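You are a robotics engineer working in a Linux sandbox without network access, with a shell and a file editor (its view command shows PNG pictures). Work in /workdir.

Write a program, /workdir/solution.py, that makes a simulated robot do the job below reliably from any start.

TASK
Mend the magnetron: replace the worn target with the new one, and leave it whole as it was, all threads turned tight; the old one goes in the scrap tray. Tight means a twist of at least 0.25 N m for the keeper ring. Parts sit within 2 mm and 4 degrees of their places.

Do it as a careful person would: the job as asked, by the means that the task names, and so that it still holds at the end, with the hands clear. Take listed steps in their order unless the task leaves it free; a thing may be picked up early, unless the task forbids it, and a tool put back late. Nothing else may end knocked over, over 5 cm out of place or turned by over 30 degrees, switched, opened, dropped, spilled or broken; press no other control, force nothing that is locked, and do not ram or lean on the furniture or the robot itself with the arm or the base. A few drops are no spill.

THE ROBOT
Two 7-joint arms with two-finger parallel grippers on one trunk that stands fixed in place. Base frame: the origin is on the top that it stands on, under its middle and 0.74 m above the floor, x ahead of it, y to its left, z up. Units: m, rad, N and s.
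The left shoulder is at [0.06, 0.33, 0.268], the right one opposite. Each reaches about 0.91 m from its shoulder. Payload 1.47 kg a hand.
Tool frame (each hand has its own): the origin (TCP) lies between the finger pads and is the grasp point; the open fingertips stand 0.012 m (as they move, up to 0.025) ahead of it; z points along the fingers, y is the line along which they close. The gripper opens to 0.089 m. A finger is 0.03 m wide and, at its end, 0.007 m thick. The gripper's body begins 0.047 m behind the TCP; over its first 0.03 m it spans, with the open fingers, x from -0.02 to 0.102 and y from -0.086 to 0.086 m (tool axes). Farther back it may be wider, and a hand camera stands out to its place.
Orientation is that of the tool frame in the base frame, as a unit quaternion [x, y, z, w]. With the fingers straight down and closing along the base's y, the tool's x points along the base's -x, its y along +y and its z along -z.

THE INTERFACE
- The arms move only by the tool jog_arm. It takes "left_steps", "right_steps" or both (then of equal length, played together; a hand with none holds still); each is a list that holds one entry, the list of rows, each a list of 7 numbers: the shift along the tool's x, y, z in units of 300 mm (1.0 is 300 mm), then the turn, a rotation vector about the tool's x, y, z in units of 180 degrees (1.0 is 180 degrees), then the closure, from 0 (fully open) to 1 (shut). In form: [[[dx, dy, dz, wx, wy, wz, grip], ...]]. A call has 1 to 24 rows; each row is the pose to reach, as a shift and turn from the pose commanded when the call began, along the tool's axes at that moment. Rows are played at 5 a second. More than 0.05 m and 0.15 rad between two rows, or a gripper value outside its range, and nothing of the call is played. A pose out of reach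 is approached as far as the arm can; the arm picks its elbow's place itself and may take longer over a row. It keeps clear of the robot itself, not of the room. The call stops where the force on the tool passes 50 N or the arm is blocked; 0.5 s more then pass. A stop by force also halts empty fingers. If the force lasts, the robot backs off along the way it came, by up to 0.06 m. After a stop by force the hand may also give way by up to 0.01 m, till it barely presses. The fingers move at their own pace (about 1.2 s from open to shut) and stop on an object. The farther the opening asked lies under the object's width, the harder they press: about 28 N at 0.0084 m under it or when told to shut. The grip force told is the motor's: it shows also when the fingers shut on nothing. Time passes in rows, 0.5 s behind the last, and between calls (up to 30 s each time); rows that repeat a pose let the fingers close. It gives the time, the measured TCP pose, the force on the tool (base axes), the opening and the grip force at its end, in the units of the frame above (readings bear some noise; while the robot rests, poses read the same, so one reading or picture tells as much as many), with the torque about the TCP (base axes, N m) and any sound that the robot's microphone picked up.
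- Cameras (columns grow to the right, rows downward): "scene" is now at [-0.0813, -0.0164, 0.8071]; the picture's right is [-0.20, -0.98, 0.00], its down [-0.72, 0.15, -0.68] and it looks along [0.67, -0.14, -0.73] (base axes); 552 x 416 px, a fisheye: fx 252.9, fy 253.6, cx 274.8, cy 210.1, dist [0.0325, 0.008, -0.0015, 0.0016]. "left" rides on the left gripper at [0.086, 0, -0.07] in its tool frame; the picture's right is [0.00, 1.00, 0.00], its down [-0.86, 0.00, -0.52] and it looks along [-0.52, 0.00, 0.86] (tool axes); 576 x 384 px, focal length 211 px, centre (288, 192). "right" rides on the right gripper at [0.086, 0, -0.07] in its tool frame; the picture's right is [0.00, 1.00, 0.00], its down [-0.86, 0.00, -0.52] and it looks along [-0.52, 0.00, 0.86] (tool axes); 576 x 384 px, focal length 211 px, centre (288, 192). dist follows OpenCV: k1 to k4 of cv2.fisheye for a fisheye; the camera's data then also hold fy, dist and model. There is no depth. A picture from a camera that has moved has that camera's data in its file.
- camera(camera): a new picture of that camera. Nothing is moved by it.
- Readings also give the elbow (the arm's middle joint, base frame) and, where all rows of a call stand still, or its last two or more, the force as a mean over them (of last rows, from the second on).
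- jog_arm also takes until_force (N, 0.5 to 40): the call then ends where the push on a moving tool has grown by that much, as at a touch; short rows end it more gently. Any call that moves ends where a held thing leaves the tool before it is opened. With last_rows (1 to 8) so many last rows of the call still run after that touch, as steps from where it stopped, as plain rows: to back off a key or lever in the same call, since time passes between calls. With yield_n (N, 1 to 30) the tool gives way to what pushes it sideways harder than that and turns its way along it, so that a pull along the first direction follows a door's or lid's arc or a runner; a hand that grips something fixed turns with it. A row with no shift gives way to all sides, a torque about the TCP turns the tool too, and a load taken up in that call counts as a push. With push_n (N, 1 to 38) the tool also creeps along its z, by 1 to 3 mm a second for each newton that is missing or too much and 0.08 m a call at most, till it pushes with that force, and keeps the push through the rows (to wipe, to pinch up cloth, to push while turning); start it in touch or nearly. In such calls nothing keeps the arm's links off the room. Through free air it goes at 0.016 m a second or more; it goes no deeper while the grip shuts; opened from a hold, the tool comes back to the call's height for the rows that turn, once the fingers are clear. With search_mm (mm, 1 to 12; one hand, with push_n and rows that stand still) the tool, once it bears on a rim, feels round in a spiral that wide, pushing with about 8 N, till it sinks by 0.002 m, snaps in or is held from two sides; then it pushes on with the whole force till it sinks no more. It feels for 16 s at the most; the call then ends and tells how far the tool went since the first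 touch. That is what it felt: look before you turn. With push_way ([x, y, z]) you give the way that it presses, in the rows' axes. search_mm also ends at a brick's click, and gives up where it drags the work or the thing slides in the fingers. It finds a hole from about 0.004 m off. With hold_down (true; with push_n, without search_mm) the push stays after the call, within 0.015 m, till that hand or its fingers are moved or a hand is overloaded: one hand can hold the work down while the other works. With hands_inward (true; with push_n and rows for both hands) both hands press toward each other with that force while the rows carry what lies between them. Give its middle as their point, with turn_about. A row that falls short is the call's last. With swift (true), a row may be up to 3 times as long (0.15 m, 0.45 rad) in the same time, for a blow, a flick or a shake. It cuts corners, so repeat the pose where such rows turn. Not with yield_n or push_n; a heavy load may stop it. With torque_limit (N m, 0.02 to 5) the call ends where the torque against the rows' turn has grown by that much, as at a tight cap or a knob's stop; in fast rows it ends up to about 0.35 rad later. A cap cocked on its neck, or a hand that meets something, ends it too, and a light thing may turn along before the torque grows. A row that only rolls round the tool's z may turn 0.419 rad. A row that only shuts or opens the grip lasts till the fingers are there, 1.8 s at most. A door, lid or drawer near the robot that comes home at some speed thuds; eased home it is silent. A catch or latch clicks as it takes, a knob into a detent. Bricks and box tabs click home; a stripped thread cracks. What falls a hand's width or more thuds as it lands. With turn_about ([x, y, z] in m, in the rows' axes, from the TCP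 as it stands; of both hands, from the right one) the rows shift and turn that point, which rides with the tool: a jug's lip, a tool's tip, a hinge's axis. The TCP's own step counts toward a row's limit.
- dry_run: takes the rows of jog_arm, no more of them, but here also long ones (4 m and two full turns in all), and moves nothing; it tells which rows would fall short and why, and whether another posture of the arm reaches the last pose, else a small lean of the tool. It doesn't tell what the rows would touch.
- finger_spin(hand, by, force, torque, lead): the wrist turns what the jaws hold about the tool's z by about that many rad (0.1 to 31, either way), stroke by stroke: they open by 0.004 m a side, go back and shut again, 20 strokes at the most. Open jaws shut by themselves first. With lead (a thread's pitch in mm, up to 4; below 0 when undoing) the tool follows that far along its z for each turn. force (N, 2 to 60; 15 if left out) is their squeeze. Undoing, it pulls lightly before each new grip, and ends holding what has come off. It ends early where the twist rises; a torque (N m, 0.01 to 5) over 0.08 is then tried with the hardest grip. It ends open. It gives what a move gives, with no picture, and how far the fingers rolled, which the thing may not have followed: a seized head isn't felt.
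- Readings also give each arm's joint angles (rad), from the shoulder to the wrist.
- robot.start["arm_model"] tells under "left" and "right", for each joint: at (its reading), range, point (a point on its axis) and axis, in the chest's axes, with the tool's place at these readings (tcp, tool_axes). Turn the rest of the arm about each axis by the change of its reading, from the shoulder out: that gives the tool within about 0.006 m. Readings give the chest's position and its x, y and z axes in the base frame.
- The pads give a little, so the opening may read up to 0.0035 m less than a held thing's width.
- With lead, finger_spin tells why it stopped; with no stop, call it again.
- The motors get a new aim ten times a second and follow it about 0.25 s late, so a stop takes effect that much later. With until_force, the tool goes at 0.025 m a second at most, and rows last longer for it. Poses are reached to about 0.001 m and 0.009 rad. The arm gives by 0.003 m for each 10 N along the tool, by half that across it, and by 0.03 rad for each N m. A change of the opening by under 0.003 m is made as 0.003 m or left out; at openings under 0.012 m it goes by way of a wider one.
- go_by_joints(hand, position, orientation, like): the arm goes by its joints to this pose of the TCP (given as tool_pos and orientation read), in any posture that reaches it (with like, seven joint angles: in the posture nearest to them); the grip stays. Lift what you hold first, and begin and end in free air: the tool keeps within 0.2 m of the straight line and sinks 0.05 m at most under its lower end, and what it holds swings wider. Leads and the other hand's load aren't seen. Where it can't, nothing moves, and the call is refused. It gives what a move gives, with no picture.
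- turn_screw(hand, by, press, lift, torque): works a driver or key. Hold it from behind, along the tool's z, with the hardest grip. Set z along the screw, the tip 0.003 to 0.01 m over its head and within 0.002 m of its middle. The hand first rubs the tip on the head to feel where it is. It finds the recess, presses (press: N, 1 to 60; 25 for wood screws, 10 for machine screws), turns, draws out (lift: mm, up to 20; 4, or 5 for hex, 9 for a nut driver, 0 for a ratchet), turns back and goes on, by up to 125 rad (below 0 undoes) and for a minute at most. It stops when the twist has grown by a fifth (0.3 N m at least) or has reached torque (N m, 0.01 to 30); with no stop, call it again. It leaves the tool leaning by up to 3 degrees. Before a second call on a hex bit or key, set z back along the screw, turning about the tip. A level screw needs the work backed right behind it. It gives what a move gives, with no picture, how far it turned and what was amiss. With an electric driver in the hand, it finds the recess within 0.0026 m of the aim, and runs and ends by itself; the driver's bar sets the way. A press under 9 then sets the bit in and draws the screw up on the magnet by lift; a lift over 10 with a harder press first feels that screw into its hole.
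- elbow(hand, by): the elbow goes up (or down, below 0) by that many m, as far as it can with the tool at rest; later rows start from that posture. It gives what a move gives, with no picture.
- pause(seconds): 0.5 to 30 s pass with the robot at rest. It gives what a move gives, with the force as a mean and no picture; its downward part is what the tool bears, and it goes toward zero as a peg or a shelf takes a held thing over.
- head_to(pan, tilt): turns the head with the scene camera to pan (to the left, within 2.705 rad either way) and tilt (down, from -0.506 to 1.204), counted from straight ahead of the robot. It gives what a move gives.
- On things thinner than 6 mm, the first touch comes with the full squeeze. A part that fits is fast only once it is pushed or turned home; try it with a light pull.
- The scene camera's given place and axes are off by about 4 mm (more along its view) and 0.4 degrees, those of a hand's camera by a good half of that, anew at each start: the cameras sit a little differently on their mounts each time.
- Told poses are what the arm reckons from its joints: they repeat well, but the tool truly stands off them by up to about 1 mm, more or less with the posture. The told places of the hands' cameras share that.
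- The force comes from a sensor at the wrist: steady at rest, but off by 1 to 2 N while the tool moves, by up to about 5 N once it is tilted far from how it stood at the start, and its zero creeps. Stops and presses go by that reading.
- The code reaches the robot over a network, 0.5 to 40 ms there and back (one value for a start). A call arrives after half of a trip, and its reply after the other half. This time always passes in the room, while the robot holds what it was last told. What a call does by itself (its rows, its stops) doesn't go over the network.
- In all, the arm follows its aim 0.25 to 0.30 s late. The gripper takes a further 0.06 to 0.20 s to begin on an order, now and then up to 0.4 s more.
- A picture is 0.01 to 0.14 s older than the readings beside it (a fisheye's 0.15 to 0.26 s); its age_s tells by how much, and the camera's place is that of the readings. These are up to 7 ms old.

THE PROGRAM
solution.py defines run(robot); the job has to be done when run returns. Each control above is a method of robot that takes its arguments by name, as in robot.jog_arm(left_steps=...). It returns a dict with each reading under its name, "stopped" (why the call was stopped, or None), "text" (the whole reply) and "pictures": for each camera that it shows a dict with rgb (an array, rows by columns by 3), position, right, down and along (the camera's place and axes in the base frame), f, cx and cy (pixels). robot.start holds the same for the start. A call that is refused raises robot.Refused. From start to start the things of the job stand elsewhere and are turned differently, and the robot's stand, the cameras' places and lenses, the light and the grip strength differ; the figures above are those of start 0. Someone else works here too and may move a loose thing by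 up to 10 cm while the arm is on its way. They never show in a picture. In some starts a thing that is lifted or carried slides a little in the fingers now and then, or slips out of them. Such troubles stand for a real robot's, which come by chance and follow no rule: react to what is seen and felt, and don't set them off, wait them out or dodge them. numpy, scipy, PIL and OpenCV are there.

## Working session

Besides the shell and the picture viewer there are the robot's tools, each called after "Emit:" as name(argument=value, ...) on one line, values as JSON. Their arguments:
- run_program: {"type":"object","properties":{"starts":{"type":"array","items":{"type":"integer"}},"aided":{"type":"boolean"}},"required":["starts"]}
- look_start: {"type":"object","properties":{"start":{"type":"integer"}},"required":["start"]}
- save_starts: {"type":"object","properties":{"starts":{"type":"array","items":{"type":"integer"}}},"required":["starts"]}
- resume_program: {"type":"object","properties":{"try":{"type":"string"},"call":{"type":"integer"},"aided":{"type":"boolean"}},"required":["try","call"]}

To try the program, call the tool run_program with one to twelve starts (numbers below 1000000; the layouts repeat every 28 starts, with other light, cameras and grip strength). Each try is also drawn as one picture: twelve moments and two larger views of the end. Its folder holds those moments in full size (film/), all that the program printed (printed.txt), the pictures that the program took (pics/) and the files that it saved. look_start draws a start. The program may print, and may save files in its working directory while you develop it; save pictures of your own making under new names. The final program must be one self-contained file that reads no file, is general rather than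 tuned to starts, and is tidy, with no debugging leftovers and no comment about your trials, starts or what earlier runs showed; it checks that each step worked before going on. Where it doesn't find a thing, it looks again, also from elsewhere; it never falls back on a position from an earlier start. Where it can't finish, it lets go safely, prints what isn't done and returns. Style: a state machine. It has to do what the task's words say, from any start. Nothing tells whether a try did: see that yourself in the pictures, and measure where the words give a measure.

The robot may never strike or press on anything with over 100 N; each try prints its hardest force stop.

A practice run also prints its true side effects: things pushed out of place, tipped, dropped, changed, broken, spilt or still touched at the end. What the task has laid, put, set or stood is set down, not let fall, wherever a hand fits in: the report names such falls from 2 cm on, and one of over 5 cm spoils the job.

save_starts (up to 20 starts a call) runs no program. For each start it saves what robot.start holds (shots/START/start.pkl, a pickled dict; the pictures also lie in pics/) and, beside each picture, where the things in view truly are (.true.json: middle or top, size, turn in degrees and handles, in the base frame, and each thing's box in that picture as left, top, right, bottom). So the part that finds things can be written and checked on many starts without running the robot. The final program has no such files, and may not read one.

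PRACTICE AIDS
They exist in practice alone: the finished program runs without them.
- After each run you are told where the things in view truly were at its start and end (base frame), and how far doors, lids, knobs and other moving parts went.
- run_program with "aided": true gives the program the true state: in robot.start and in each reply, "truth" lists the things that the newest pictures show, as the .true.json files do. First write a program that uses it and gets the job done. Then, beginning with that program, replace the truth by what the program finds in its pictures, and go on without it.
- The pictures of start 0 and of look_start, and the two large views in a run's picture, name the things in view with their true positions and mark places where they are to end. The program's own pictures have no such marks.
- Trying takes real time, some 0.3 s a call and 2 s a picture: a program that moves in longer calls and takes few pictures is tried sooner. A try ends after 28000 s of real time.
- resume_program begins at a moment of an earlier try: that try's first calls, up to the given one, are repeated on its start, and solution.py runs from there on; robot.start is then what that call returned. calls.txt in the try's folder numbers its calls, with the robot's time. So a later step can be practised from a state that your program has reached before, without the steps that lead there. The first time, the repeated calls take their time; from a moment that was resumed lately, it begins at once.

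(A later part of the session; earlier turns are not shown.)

View /workdir/v/s0.png

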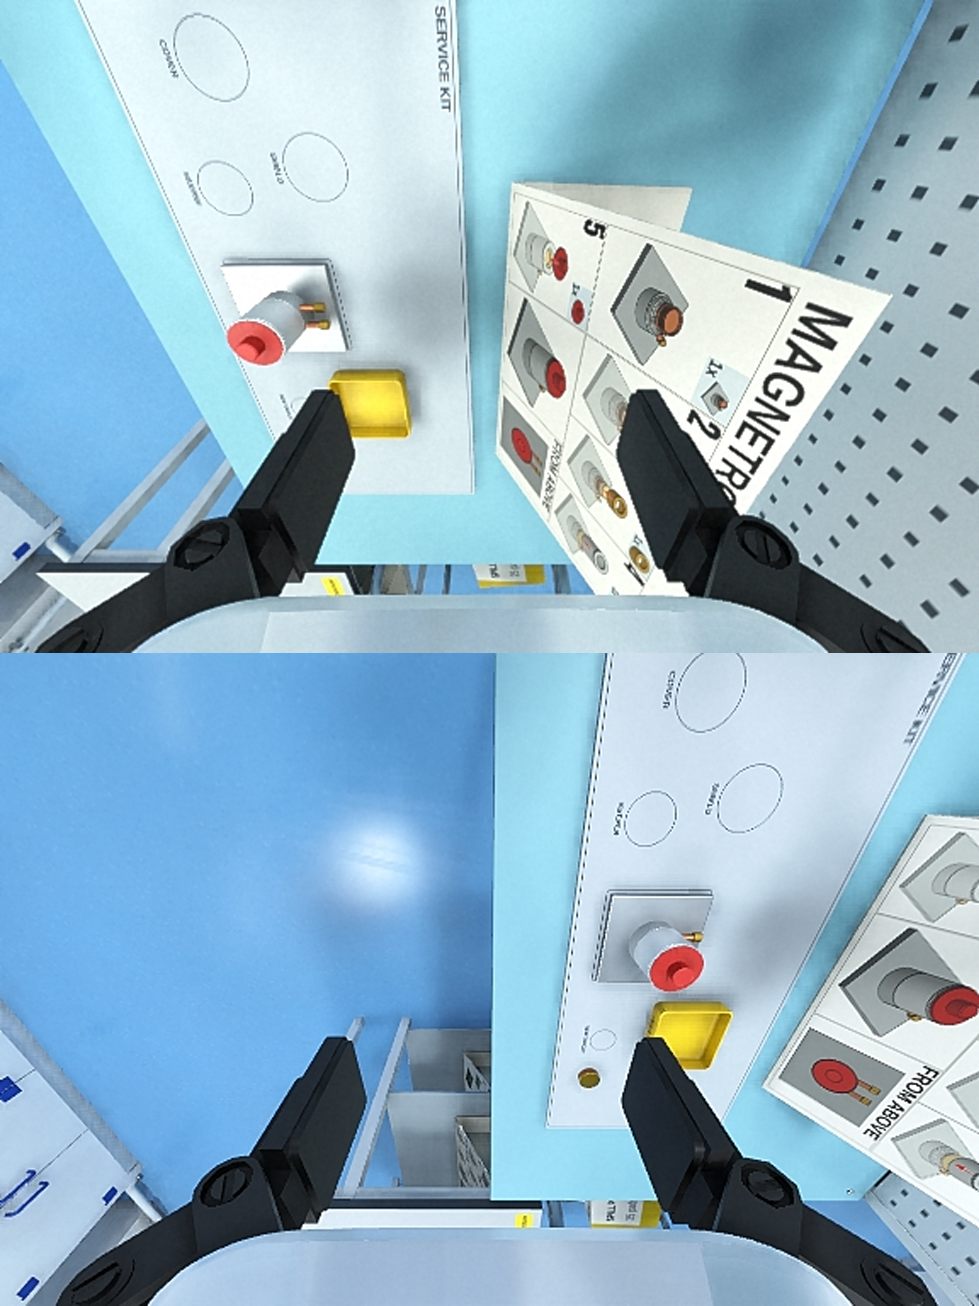

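```bash
cd /workdir; mkdir -p dev; cat > dev/lib0.py <<'E'
import numpy as np, cv2, pickle
from scipy.spatial.transform import Rotation as Rot

DOWN = np.array([[-1.,0,0],[0,1,0],[0,0,-1]])
def Rz(a): return Rot.from_rotvec([0,0,a]).as_matrix()
def down(yaw=0.): return Rz(yaw) @ DOWN

class Arm:
    def __init__(s, robot, hand):
        s.r, s.h = robot, hand
        s.last = robot.start
        s.grip = 1 - min(robot.start[hand+'_width'],0.089)/0.089
        s.take(robot.start)
    def take(s, rep):
        s.last = rep
        s.p = np.array(rep[s.h+'_tool_pos'],float)
        s.R = Rot.from_quat(rep[s.h+'_orientation']).as_matrix()
        s.w = rep[s.h+'_width']; s.F=np.array(rep[s.h+'_wrist_force']); s.M=np.array(rep[s.h+'_moment'])
        s.q = np.array(rep[s.h+'_joint angles'])
        return rep
    def say(s, tag):
        rep=s.last
        rv=Rot.from_matrix(s.R@DOWN.T).as_rotvec()
        print(f"{tag:14s} t={rep['time']:.1f} p={np.round(s.p,4)} rv={np.round(rv,3)} w={s.w:.4f} ff={rep[s.h+'_finger_force']} F={s.F} M={s.M} q={np.round(s.q,2)} stop={rep['stopped']}")
    def jog(s, rows, **kw):
        return s.take(s.r.jog_arm(**{s.h+'_steps':[[list(map(float,r)) for r in rows]]}, **kw))
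    def move(s, p=None, R=None, grip=None, step=0.04, turn=0.13, hold=0, **kw):
        p = s.p if p is None else np.array(p,float); R = s.R if R is None else R
        if grip is not None: s.grip = grip
        while True:
            d = s.R.T @ (p - s.p); w = Rot.from_matrix(s.R.T @ R).as_rotvec()
            n = max(1,int(np.ceil(max(np.linalg.norm(d)/step, np.linalg.norm(w)/turn))))
            m = min(n,24-hold)
            rows=[[*(d*k/n/0.3),*(w*k/n/np.pi),s.grip] for k in range(1,m+1)]
            rows+= [rows[-1]]*hold
            rep=s.jog(rows,**kw)
            if m==n or rep['stopped']: return rep
    def setgrip(s,g,n=1):
        s.grip=g
        return s.jog([[0,0,0,0,0,0,g]]*n)
    def pic(s,cam=None):
        return s.r.camera(camera=cam or s.h)['pictures'][cam or s.h]

def look_pose(cam_pos, target, up_hint):
    """tool pose that puts the hand camera at cam_pos looking at target; picture's up towards up_hint"""
    a=np.array(target,float)-cam_pos; a/=np.linalg.norm(a)
    dn=-np.array(up_hint,float); dn-=a*(dn@a); dn/=np.linalg.norm(dn)
    rt=np.cross(dn,a)
    C=np.column_stack([rt,dn,a])
    Ct=np.column_stack([[0,1,0],[-0.856,0,-0.517],[-0.517,0,0.856]])
    R=C@Ct.T
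    R=Rot.from_matrix(R).as_matrix()
    return np.array(cam_pos)-R@np.array([0.086,0,-0.07]),R
E
cat > dev/e1.py <<'E'
def run(robot):
    a=Arm(robot,'right'); l=Arm(robot,'left')
    l.move(l.p+[0,0,0.08]); l.move([0.35,0.40,0.42]); l.say('left away')
    print(l.last['text']); print(l.last['pictures'].keys())
    a.move([0.51,-0.19,0.25],down(0)); a.say('above'); a.pic()
    a.move([0.51,-0.19,0.15],down(0)); a.say('above'); a.pic()
    a.move([0.56,-0.19,0.15],down(0)); a.say('above'); a.pic()
    a.move([0.72,-0.22,0.15],down(0)); a.say('above'); a.pic()
    a.move([0.754,-0.232,0.06],down(0)); a.say('above'); a.pic()
    a.move([0.754,-0.232,0.2],down(0))
    a.move([0.51,-0.19,0.22],down(0))
    for yaw in [np.pi/2]:
        a.move([0.51,-0.19,0.15],down(yaw)); a.say('yaw'); a.pic()
    # leaflet
    for x in [0.57,0.47,0.67]:
        Rt=Rot.from_rotvec([0.6,0,0]).as_matrix()@down(np.pi/2)
        a.move([x,-0.02,0.2],Rt); a.say('leaf'); a.pic()
    a.move([0.57,-0.1,0.25],Rt); a.say('leaf'); a.pic()
    robot.camera(camera='scene')
E
cat dev/lib0.py dev/e1.py > solution.py
```

```text
(no output)
```

Emit:
run_program(starts=[0], aided=true)

```text
start 0: the program ran to its end; ended at 25 s after 25 calls; force stops 0; side effects: none; picture: runs/004_start0/film.png
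truly, at the start (base frame, m): new target middle [0.754, -0.232, 0.015], turned 1.0 degrees; ground shield middle [0.51, -0.19, 0.065], turned 0.0 degrees; dust cover middle [0.51, -0.19, 0.095], turned 0.0 degrees; scrap top [0.66, -0.11, 0.012], turned 0.0 degrees; magnetron leaflet middle [0.577, 0.17, 0.133], turned -2.0 degrees; grey kit board middle [0.51, -0.13, 0.004], turned 0.0 degrees; magnetron middle [0.51, -0.19, 0.038], turned 0.0 degrees; scrap tray middle [0.66, -0.11, 0.022], turned 0.0 degrees
truly, at the end (base frame, m): ground shield middle [0.51, -0.19, 0.065], turned 0.0 degrees; dust cover middle [0.51, -0.19, 0.095], turned 0.0 degrees; scrap top [0.66, -0.11, 0.012], turned 0.0 degrees; magnetron middle [0.51, -0.19, 0.038], turned 0.0 degrees; scrap tray middle [0.66, -0.11, 0.022], turned 0.0 degrees; grey kit board middle [0.51, -0.13, 0.004], turned 0.0 degrees; magnetron leaflet middle [0.577, 0.17, 0.133], turned -2.0 degrees
e: [0.0, 0.1, -0.2]
right_moment: [-0.03, 0.0, -0.01]
right_width: 0.0888
right_finger_force: 0.1
right_joint angles: [-1.072, -0.571, 0.642, 2.073, 0.33, 1.546, 2.625]
right_elbow: [0.0291, -0.207, 0.537]
left joints allow a turn about the tool's z of: [1.396, -6.283]
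the left upper arm leant on something, up to 63 N
chest position: [-0.0001, 0.0, 0.2679]
chest axes: [[1.0, 0.0, 0.0], [0.0, 1.0, 0.0], [0.0, 0.0, 1.0]]
head pan, tilt: [-0.206, 0.822]
hardest press of base, trunk or arm so far: 56 N
stops so far: 1
stopped in row 9 (left hand): the arm was blocked (upper arm on something outside); the commanded pose is now the measured one
dict_keys([])
above          t=6.2 p=[ 0.5106 -0.1899  0.2501] rv=[ 0.     0.004 -0.002] w=0.0888 ff=0.0 F=[ 0.1 -0.2  0.2] M=[0.02 0.   0.  ] q=[-1.42 -0.64  1.42  1.94  0.65  1.37  2.95] stop=None
above          t=7.6 p=[ 0.5098 -0.1899  0.1499] rv=[-0.002 -0.004  0.   ] w=0.0888 ff=0.0 F=[0. 0. 0.] M=[0. 0. 0.] q=[-1.5  -0.76  1.6   2.1   0.84  1.18  2.84] stop=None
above          t=8.6 p=[ 0.5607 -0.1907  0.1497] rv=[0.004 0.    0.   ] w=0.0888 ff=0.0 F=[ 0.2 -0.2  0.1] M=[0.01 0.01 0.  ] q=[-1.74 -0.8   1.74  1.9   0.85  1.22  2.84] stop=None
above          t=10.1 p=[ 0.7201 -0.219   0.15  ] rv=[0.    0.006 0.002] w=0.0888 ff=0.1 F=[0.1 0.3 0.4] M=[-0.04 -0.02  0.02] q=[-2.44 -1.09  2.01  1.06  0.93  1.48  2.93] stop=None
above          t=11.4 p=[ 0.7538 -0.2328  0.0606] rv=[-0.002 -0.004  0.   ] w=0.0888 ff=0.0 F=[ 0.2 -0.3 -0.2] M=[0.04 0.02 0.  ] q=[-2.58 -1.28  2.08  0.89  1.02  1.39  2.94] stop=None
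yaw            t=18.7 p=[ 0.51   -0.1906  0.1502] rv=[0.009 0.011 1.574] w=0.0888 ff=0.1 F=[ 0.1 -0.2  0.1] M=[0.03 0.01 0.01] q=[-1.56 -1.19  1.42  2.05  1.16  1.53  1.09] stop=None
leaf           t=20.3 p=[ 0.5705 -0.0191  0.2009] rv=[ 0.468 -0.472  1.518] w=0.0888 ff=0.0 F=[ 0.  -0.6  0. ] M=[0.08 0.   0.  ] q=[-1.73 -0.95  1.64  1.78  1.54  1.58  1.23] stop=None
leaf           t=21.5 p=[ 0.4698 -0.0212  0.1998] rv=[ 0.465 -0.479  1.514] w=0.0888 ff=0.0 F=[ 0.6 -0.2  0.2] M=[0.   0.07 0.04] q=[-1.31 -0.93  1.4   2.16  1.52  1.55  1.2 ] stop=None
leaf           t=23.5 p=[ 0.6703 -0.0185  0.1984] rv=[ 0.475 -0.461  1.524] w=0.0888 ff=0.0 F=[0.1 0.  0.2] M=[-0.04  0.01  0.01] q=[-2.15 -1.08  1.82  1.28  1.61  1.64  1.36] stop=None
leaf           t=24.9 p=[ 0.5694 -0.0992  0.2502] rv=[ 0.47  -0.47   1.523] w=0.0888 ff=0.0 F=[ 0.3 -0.2  0.3] M=[-0.01  0.03  0.04] q=[-1.79 -0.87  1.52  1.79  1.42  1.71  1.15] stop=None
```

View /workdir/runs/004_start0/film.png

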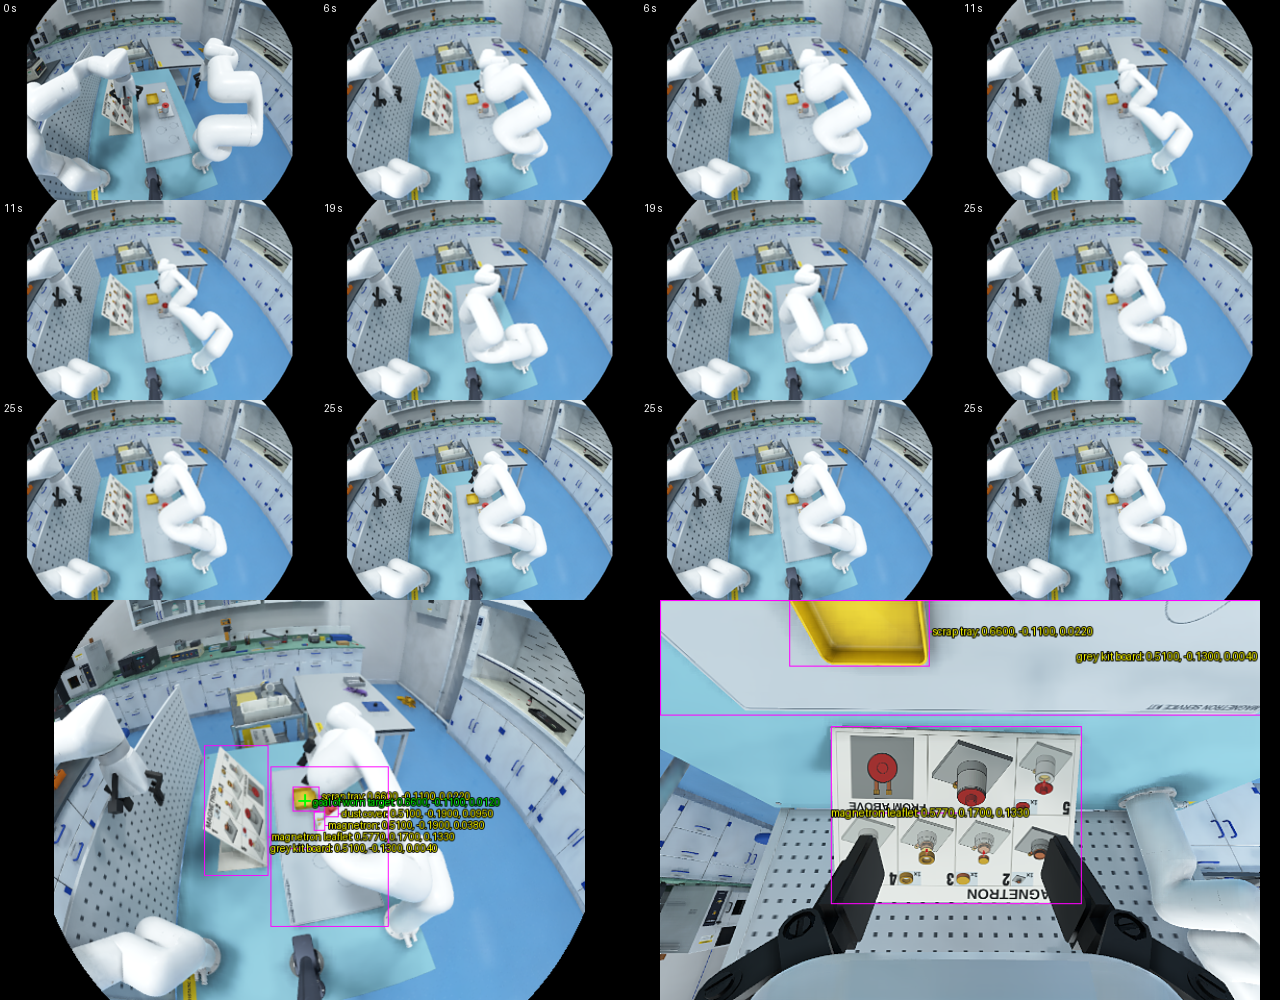

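```bash
cd /workdir; ls runs/004_start0 runs/004_start0/*/; cat runs/004_start0/calls.txt; head -30 runs/004_start0/printed.txt
```

```text
runs/004_start0:
calls.txt
film
film.png
pics
printed.txt
solution.py

runs/004_start0/film/:
00_0s.png
01_6s.png
02_6s.png
03_11s.png
04_11s.png
05_19s.png
06_19s.png
07_25s.png
08_25s.png
09_25s.png
10_25s.png
11_25s.png

runs/004_start0/pics/:
000_left.json
000_left.png
000_right.json
000_right.png
000_scene.json
000_scene.png
005_right.json
005_right.png
007_right.json
007_right.png
009_right.json
009_right.png
011_right.json
011_right.png
014_right.json
014_right.png
019_right.json
019_right.png
021_right.json
021_right.png
023_right.json
023_right.png
025_right.json
025_right.png
028_right.json
028_right.png
029_scene.json
029_scene.png
1 1.2 s jog_arm
2 4.3 s jog_arm
3 6.2 s jog_arm
4 6.3 s camera
5 7.6 s jog_arm
6 7.6 s camera
7 8.6 s jog_arm
8 8.6 s camera
9 10.1 s jog_arm
10 10.1 s camera
11 11.4 s jog_arm
12 11.5 s camera
13 13.6 s jog_arm
14 15.6 s jog_arm
15 18.7 s jog_arm
16 18.8 s camera
17 20.3 s jog_arm
18 20.3 s camera
19 21.5 s jog_arm
20 21.5 s camera
21 23.5 s jog_arm
22 23.5 s camera
23 24.9 s jog_arm
24 24.9 s camera
25 24.9 s camera
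left away      t=4.3 p=[0.3566 0.3426 0.4172] rv=[-0.004  0.002  0.006] w=0.0888 ff=0.2 F=[0.2 0.  0. ] M=[-0.01  0.02  0.  ] q=[ 0.4  -0.58 -0.28  2.   -0.15  1.71 -2.99] stop=stopped in row 9 (left hand): the arm was blocked (upper arm on something outside); the commanded pose is now the measured one
time: 4.3
left_tool_pos: [0.3566, 0.3426, 0.4172]
left_orientation: [-0.003, 1.0, -0.002, -0.001]
left_wrist_force: [0.2, 0.0, 0.0]
left_moment: [-0.01, 0.02, 0.0]
left_width: 0.0888
left_finger_force: 0.2
left_joint angles: [0.398, -0.585, -0.278, 1.995, -0.148, 1.712, -2.991]
left_elbow: [-0.0449, 0.3899, 0.5403]
right_tool_pos: [0.4061, -0.3928, 0.3551]
right_orientation: [0.0, 1.0, 0.0, 0.0]
right_wrist_force: [0.0, 0.1, -0.2]
right_moment: [-0.03, 0.0, -0.01]
right_width: 0.0888
right_finger_force: 0.1
right_joint angles: [-1.072, -0.571, 0.642, 2.073, 0.33, 1.546, 2.625]
right_elbow: [0.0291, -0.207, 0.537]
left joints allow a turn about the tool's z of: [1.396, -6.283]
the left upper arm leant on something, up to 63 N
chest position: [-0.0001, 0.0, 0.2679]
chest axes: [[1.0, 0.0, 0.0], [0.0, 1.0, 0.0], [0.0, 0.0, 1.0]]
head pan, tilt: [-0.206, 0.822]
hardest press of base, trunk or arm so far: 56 N
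stops so far: 1
stopped in row 9 (left hand): the arm was blocked (upper arm on something outside); the commanded pose is now the measured one
dict_keys([])
above          t=6.2 p=[ 0.5106 -0.1899  0.2501] rv=[ 0.     0.004 -0.002] w=0.0888 ff=0.0 F=[ 0.1 -0.2  0.2] M=[0.02 0.   0.  ] q=[-1.42 -0.64  1.42  1.94  0.65  1.37  2.95] stop=None
above          t=7.6 p=[ 0.5098 -0.1899  0.1499] rv=[-0.002 -0.004  0.   ] w=0.0888 ff=0.0 F=[0. 0. 0.] M=[0. 0. 0.] q=[-1.5  -0.76  1.6   2.1   0.84  1.18  2.84] stop=None
above          t=8.6 p=[ 0.5607 -0.1907  0.1497] rv=[0.004 0.    0.   ] w=0.0888 ff=0.0 F=[ 0.2 -0.2  0.1] M=[0.01 0.01 0.  ] q=[-1.74 -0.8   1.74  1.9   0.85  1.22  2.84] stop=None
```

```bash
cd /workdir; cat > dev/mont.py <<'E'
import sys,cv2,numpy as np
# mont.py out scale cols [crop x0,y0,x1,y1] files...
out,sc,cols=sys.argv[1],float(sys.argv[2]),int(sys.argv[3]); fs=sys.argv[4:]
crop=None; rot=False
if fs[0]=='rot': rot=True; fs=fs[1:]
if ',' in fs[0]: crop=list(map(int,fs[0].split(','))); fs=fs[1:]
ims=[]
for f in fs:
    im=cv2.imread(f)
    if crop: im=im[crop[1]:crop[3],crop[0]:crop[2]]
    if rot: im=im[::-1,::-1]
    im=cv2.resize(im,None,fx=sc,fy=sc,interpolation=cv2.INTER_CUBIC)
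    cv2.putText(im,'/'.join(f.split('/')[-3::2]) if f.count('/')>1 else f,(3,14),0,0.45,(0,0,255),1)
    ims.append(im)
h=max(i.shape[0] for i in ims); w=max(i.shape[1] for i in ims)
ims=[cv2.copyMakeBorder(i,0,h-i.shape[0],0,w-i.shape[1],0) for i in ims]
while len(ims)%cols: ims.append(ims[0]*0)
cv2.imwrite(out,np.vstack([np.hstack(ims[i:i+cols]) for i in range(0,len(ims),cols)]))
E
P=runs/004_start0/pics; python3 dev/mont.py v/a.png 1.3 2 $P/005_right.png $P/007_right.png $P/009_right.png $P/011_right.png $P/014_right.png $P/019_right.png;  python3 dev/mont.py v/b.png 3 1 rot 80,60,500,330 $P/021_right.png; python3 dev/mont.py v/c.png 2 1 rot 0,60,576,330 $P/023_right.png $P/025_right.png
```

```text
(no output)
```

View /workdir/v/a.png

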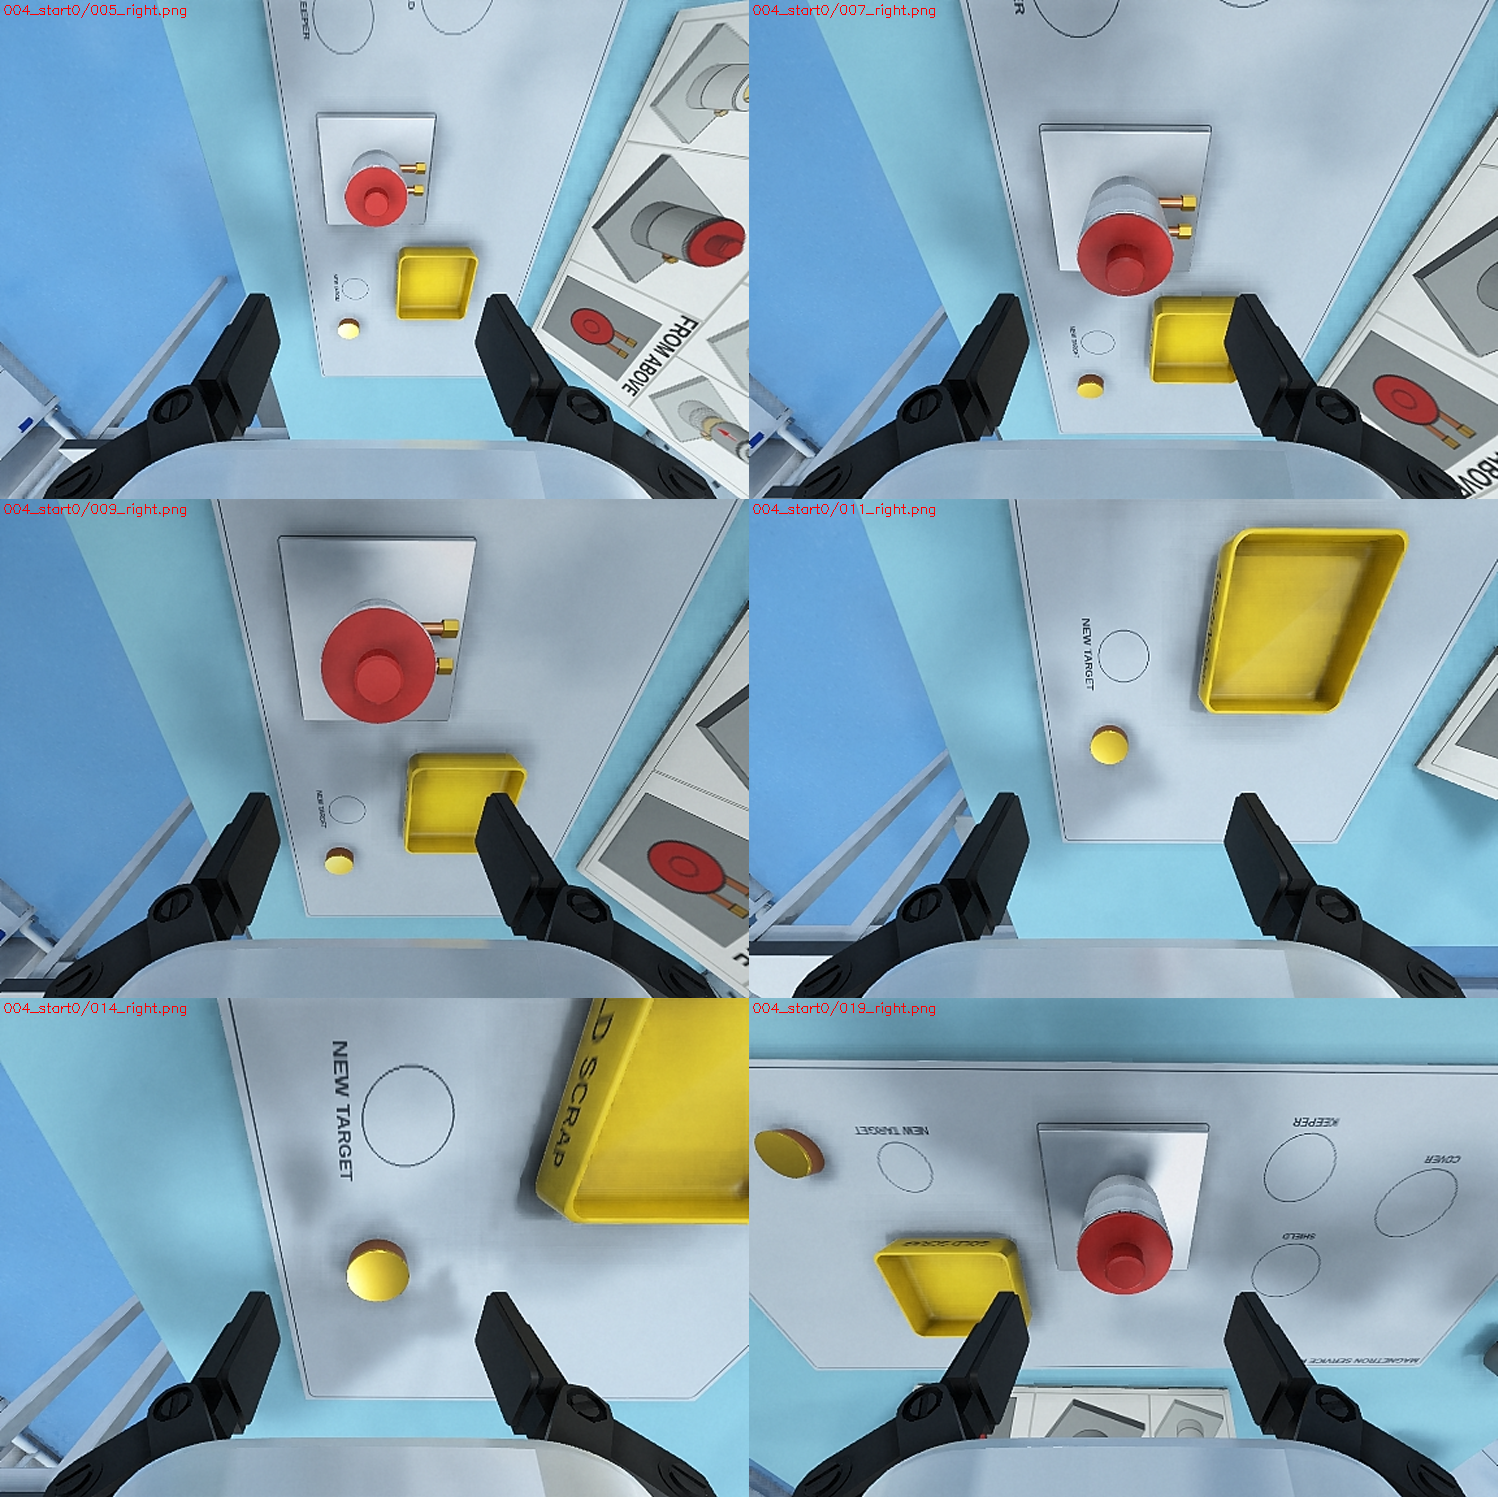

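View /workdir/v/b.png

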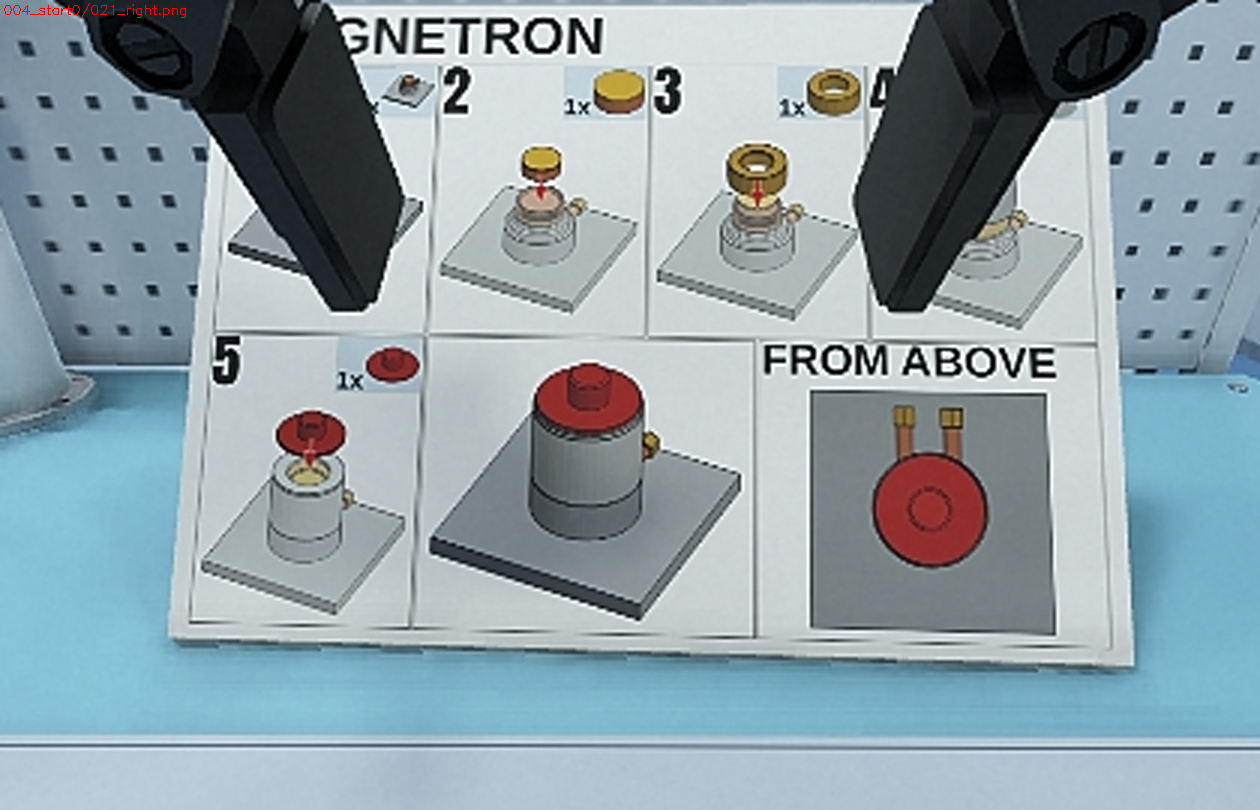

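View /workdir/v/c.png

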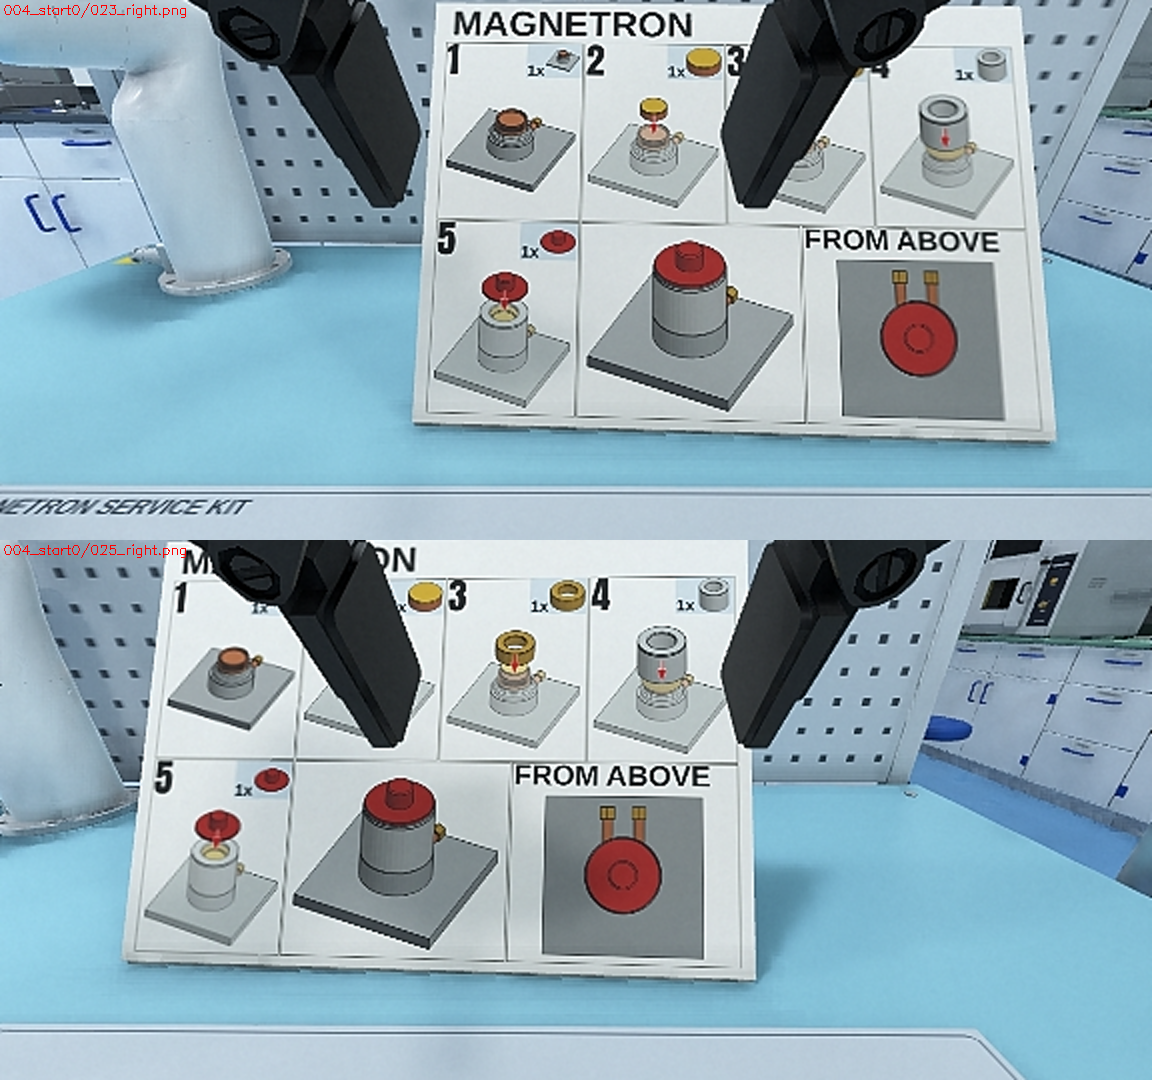

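```bash
cd /workdir; cat > dev/geo.py <<'E'
import numpy as np, json, cv2
def load(path):
    c=json.load(open(path.replace('.png','.json')))
    for k in ('position','right','down','along'): c[k]=np.array(c[k],float)
    c['rgb']=cv2.imread(path)[...,::-1].copy()
    return c
def back(c,u,v,z):
    d=c['along']+c['right']*(u-c['cx'])/c['f']+c['down']*(v-c['cy'])/c['f']
    return c['position']+d*(z-c['position'][2])/d[2]
def proj(c,P):
    d=np.asarray(P)-c['position']; z=d@c['along']
    return np.stack([c['cx']+c['f']*(d@c['right'])/z,c['cy']+c['f']*(d@c['down'])/z],-1)
def ortho(c,z,x0,x1,y0,y1,res):
    xs=np.arange(x0,x1,res); ys=np.arange(y1,y0,-res)
    X,Y=np.meshgrid(xs,ys); uv=proj(c,np.stack([X,Y,np.full_like(X,z)],-1)).astype(np.float32)
    return cv2.remap(c['rgb'],uv[...,0],uv[...,1],cv2.INTER_CUBIC)
E
python3 - <<'E'
import sys; sys.path.insert(0,'dev')
from geo import *
ims=[]
for f in ['runs/004_start0/pics/019_right.png','shots/0/pics/000_right.png']:
    c=load(f); im=ortho(c,0.008,0.1,0.95,-0.35,0.05,0.0007)
    for x in np.arange(0.1,0.95,0.05):
        u=int(round((x-0.1)/0.0007)); cv2.line(im,(u,0),(u,15),(255,0,0)); cv2.putText(im,f'{x:.2f}',(u,28),0,0.4,(255,0,0))
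    for y in np.arange(-0.35,0.05,0.05):
        v=int(round((0.05-y)/0.0007)); cv2.line(im,(0,v),(15,v),(255,0,0)); cv2.putText(im,f'{y:.2f}',(18,v),0,0.4,(255,0,0))
    ims.append(im)
cv2.imwrite('v/a.png',np.vstack(ims)[...,::-1])
E
```

```text
(no output)
```

View /workdir/v/a.png

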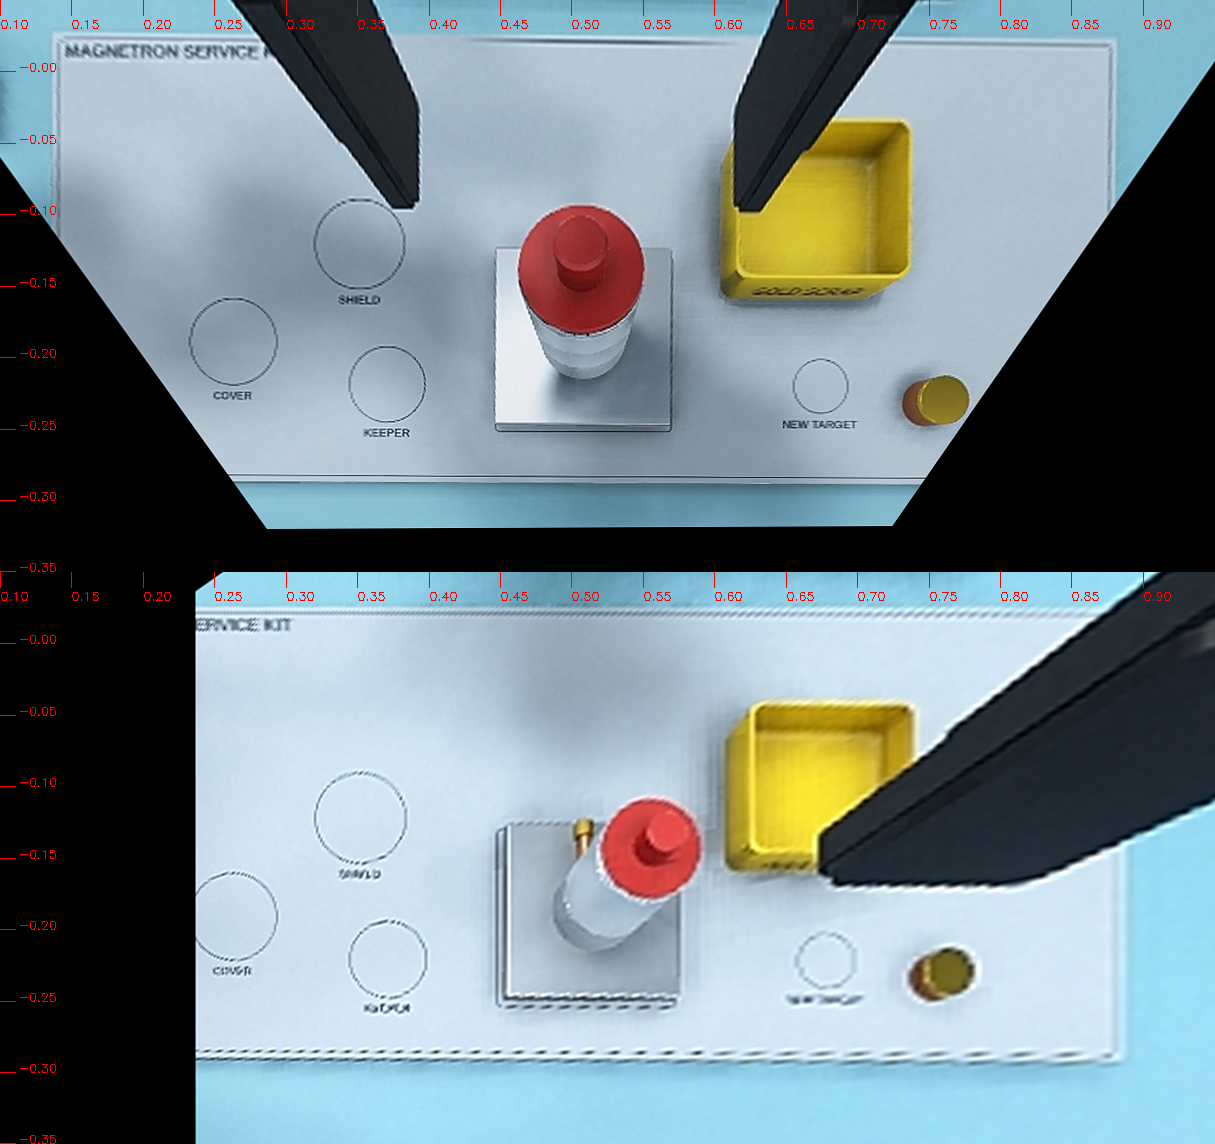

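```bash
cd /workdir; cat >> dev/lib0.py <<'E'

def tip(w):
    y=0.035465-(0.0889-w)/2
    return 0.012+np.sqrt(0.055**2-y*y)-0.042039
def G(w): return float(np.clip(1-w/0.089,0,1))
def truth(rep,names=None):
    for t in rep.get('truth',[]) if isinstance(rep.get('truth',[]),list) else rep['truth']['things']:
        if names is None or any(n in t['name'] for n in names):
            print('     T',{k:v for k,v in t.items() if k!='box'})
def shot(a,names=None):
    rep=a.r.camera(camera=a.h); truth(rep,names); return rep
def extra(rep):
    keep=[l for l in rep['text'].split('\n') if not l.startswith(('left','right_','chest','head','time','hardest','stops so'))]
    print('      >',' | '.join(keep))
E
cat > dev/e2.py <<'E'
def run(robot):
    a=Arm(robot,'right')
    M=np.array([0.51,-0.19,0]); Z=np.array([0,0,1.])
    a.move(M+0.2*Z,down(0),grip=G(0.05)); a.say('above'); extra(a.last)
    a.move(M+0.125*Z,down(0)); a.move(M+0.1195*Z,down(0)); a.say('at knob'); shot(a,['cover'])
    a.setgrip(1.0); a.say('gripped'); extra(a.last)
    a.move(a.p+0.003*Z,step=0.001); a.say('lift3'); extra(a.last)
    a.move(a.p+0.01*Z,step=0.002); a.say('lift13'); extra(a.last)
    a.move(a.p+0.05*Z); a.say('lift'); shot(a,['cover'])
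    C=M+[-0.25,0,0]
    a.move(C+0.18*Z,down(0)); a.say('over'); extra(a.last)
    a.move(C+0.055*Z,down(0)); a.say('low'); extra(a.last)
    a.move(C+0.035*Z,down(0),step=0.002,until_force=3); a.say('touch'); extra(a.last)
    a.setgrip(G(0.05)); a.say('open')
    a.move(a.p+0.14*Z); shot(a,['cover'])
    a.move(M+0.18*Z,down(0),grip=0); shot(a,['shield','keeper','target'])
    a.move(M+0.13*Z+[0.05,0,0],down(0),grip=0); shot(a)
    a.move(M+0.13*Z,down(0),grip=0)
    a.move(M+0.085*Z,down(0)); a.say('at shield'); shot(a,['shield'])
    a.setgrip(1.0); a.say('gripped'); extra(a.last)
    a.move(a.p+0.01*Z,step=0.001,until_force=12); a.say('pull'); extra(a.last); shot(a,['shield'])
E
cat dev/lib0.py dev/e2.py > solution.py
```

```text
(no output)
```

Emit:
run_program(starts=[0], aided=true)

```text
start 0: the program ran to its end; ended at 29 s after 26 calls; force stops 0; side effects: sh shield is still touched; picture: runs/005_start0/film.png
truly, at the start (base frame, m): new target middle [0.754, -0.232, 0.015], turned 1.0 degrees; ground shield middle [0.51, -0.19, 0.065], turned 0.0 degrees; dust cover middle [0.51, -0.19, 0.095], turned 0.0 degrees; scrap top [0.66, -0.11, 0.012], turned 0.0 degrees; magnetron leaflet middle [0.577, 0.17, 0.133], turned -2.0 degrees; grey kit board middle [0.51, -0.13, 0.004], turned 0.0 degrees; magnetron middle [0.51, -0.19, 0.038], turned 0.0 degrees; scrap tray middle [0.66, -0.11, 0.022], turned 0.0 degrees
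truly, at the end (base frame, m): new target middle [0.754, -0.232, 0.015], turned 1.0 degrees; ground shield middle [0.51, -0.189, 0.074], turned 0.0 degrees; dust cover middle [0.26, -0.189, 0.021], turned 0.0 degrees; keeper ring middle [0.51, -0.19, 0.07], turned 0.0 degrees; worn target middle [0.51, -0.19, 0.07], turned 0.0 degrees; scrap top [0.66, -0.11, 0.012], turned 0.0 degrees; magnetron middle [0.51, -0.19, 0.038], turned 0.0 degrees; grey kit board middle [0.51, -0.13, 0.004], turned 0.0 degrees; scrap tray middle [0.66, -0.11, 0.022], turned 0.0 degrees; magnetron leaflet middle [0.577, 0.17, 0.133], turned -2.0 degrees
': [0.033, 0.033, 0.013], 'yaw': 0.0, 'tilt': 0, 'foot_top_z': [0.064, 0.077]}
     T {'name': 'new target', 'centre': [0.754, -0.232, 0.015], 'size': [0.033, 0.033, 0.013], 'yaw': 1.0, 'tilt': 0, 'foot_top_z': [0.008, 0.021]}
     T {'name': 'ground shield', 'centre': [0.51, -0.189, 0.065], 'size': [0.058, 0.058, 0.046], 'yaw': 0.0, 'tilt': 0, 'foot_top_z': [0.042, 0.088]}
     T {'name': 'dust cover', 'centre': [0.26, -0.189, 0.021], 'size': [0.056, 0.056, 0.025], 'yaw': 0.0, 'tilt': 0, 'foot_top_z': [0.008, 0.033]}
     T {'name': 'keeper ring', 'centre': [0.51, -0.19, 0.07], 'size': [0.048, 0.048, 0.02], 'yaw': 0.0, 'tilt': 0, 'foot_top_z': [0.06, 0.08]}
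     T {'name': 'worn target', 'centre': [0.51, -0.19, 0.07], 'size': [0.033, 0.033, 0.013], 'yaw': 0.0, 'tilt': 0, 'foot_top_z': [0.064, 0.077]}
     T {'name': 'scrap', 'top': [0.66, -0.11, 0.012], 'size': [0.104, 0.094], 'yaw': 0.0}
     T {'name': 'magnetron', 'centre': [0.51, -0.19, 0.038], 'size': [0.12, 0.12, 0.06], 'yaw': 0.0, 'tilt': 0, 'foot_top_z': [0.008, 0.068]}
     T {'name': 'grey kit board', 'centre': [0.51, -0.13, 0.004], 'size': [0.76, 0.32, 0.008], 'yaw': 0.0, 'tilt': 0, 'foot_top_z': [0.0, 0.008]}
     T {'name': 'scrap tray', 'centre': [0.66, -0.11, 0.022], 'size': [0.11, 0.1, 0.028], 'yaw': 0.0, 'tilt': 0, 'foot_top_z': [0.008, 0.036]}
     T {'name': 'magnetron leaflet', 'centre': [0.577, 0.17, 0.133], 'size': [0.42, 0.193, 0.265], 'yaw': -2.0, 'tilt': 0, 'foot_top_z': [0.0, 0.265]}
at shield      t=24.0 p=[ 0.51   -0.1893  0.0851] rv=[ 0.     0.002 -0.004] w=0.0888 ff=0.1 F=[-0.1 -0.3 -0.2] M=[ 0.05 -0.02 -0.01] q=[-1.59 -0.86  1.74  2.14  1.    1.09  2.77] stop=None
     T {'name': 'ground shield', 'centre': [0.51, -0.189, 0.065], 'size': [0.058, 0.058, 0.046], 'yaw': 0.0, 'tilt': 0, 'foot_top_z': [0.042, 0.088]}
gripped        t=26.1 p=[ 0.5099 -0.1891  0.0853] rv=[ 0.     0.002 -0.004] w=0.0580 ff=27.4 F=[ 0.  -0.1  0.2] M=[ 0.02  0.02 -0.01] q=[-1.58 -0.86  1.74  2.14  1.    1.09  2.77] stop=None
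      > right joints allow a turn about the tool's z of: [0.349, -6.283]
pull           t=28.7 p=[ 0.5096 -0.189   0.0945] rv=[ 0.002  0.002 -0.002] w=0.0580 ff=27.0 F=[ 0.1 -0.2 -0.8] M=[ 0.04  0.01 -0.02] q=[-1.57 -0.85  1.72  2.14  0.98  1.11  2.78] stop=None
      > right joints allow a turn about the tool's z of: [0.349, -6.283]
     T {'name': 'ground shield', 'centre': [0.51, -0.189, 0.074], 'size': [0.058, 0.058, 0.046], 'yaw': 0.0, 'tilt': 0, 'foot_top_z': [0.051, 0.097]}
```

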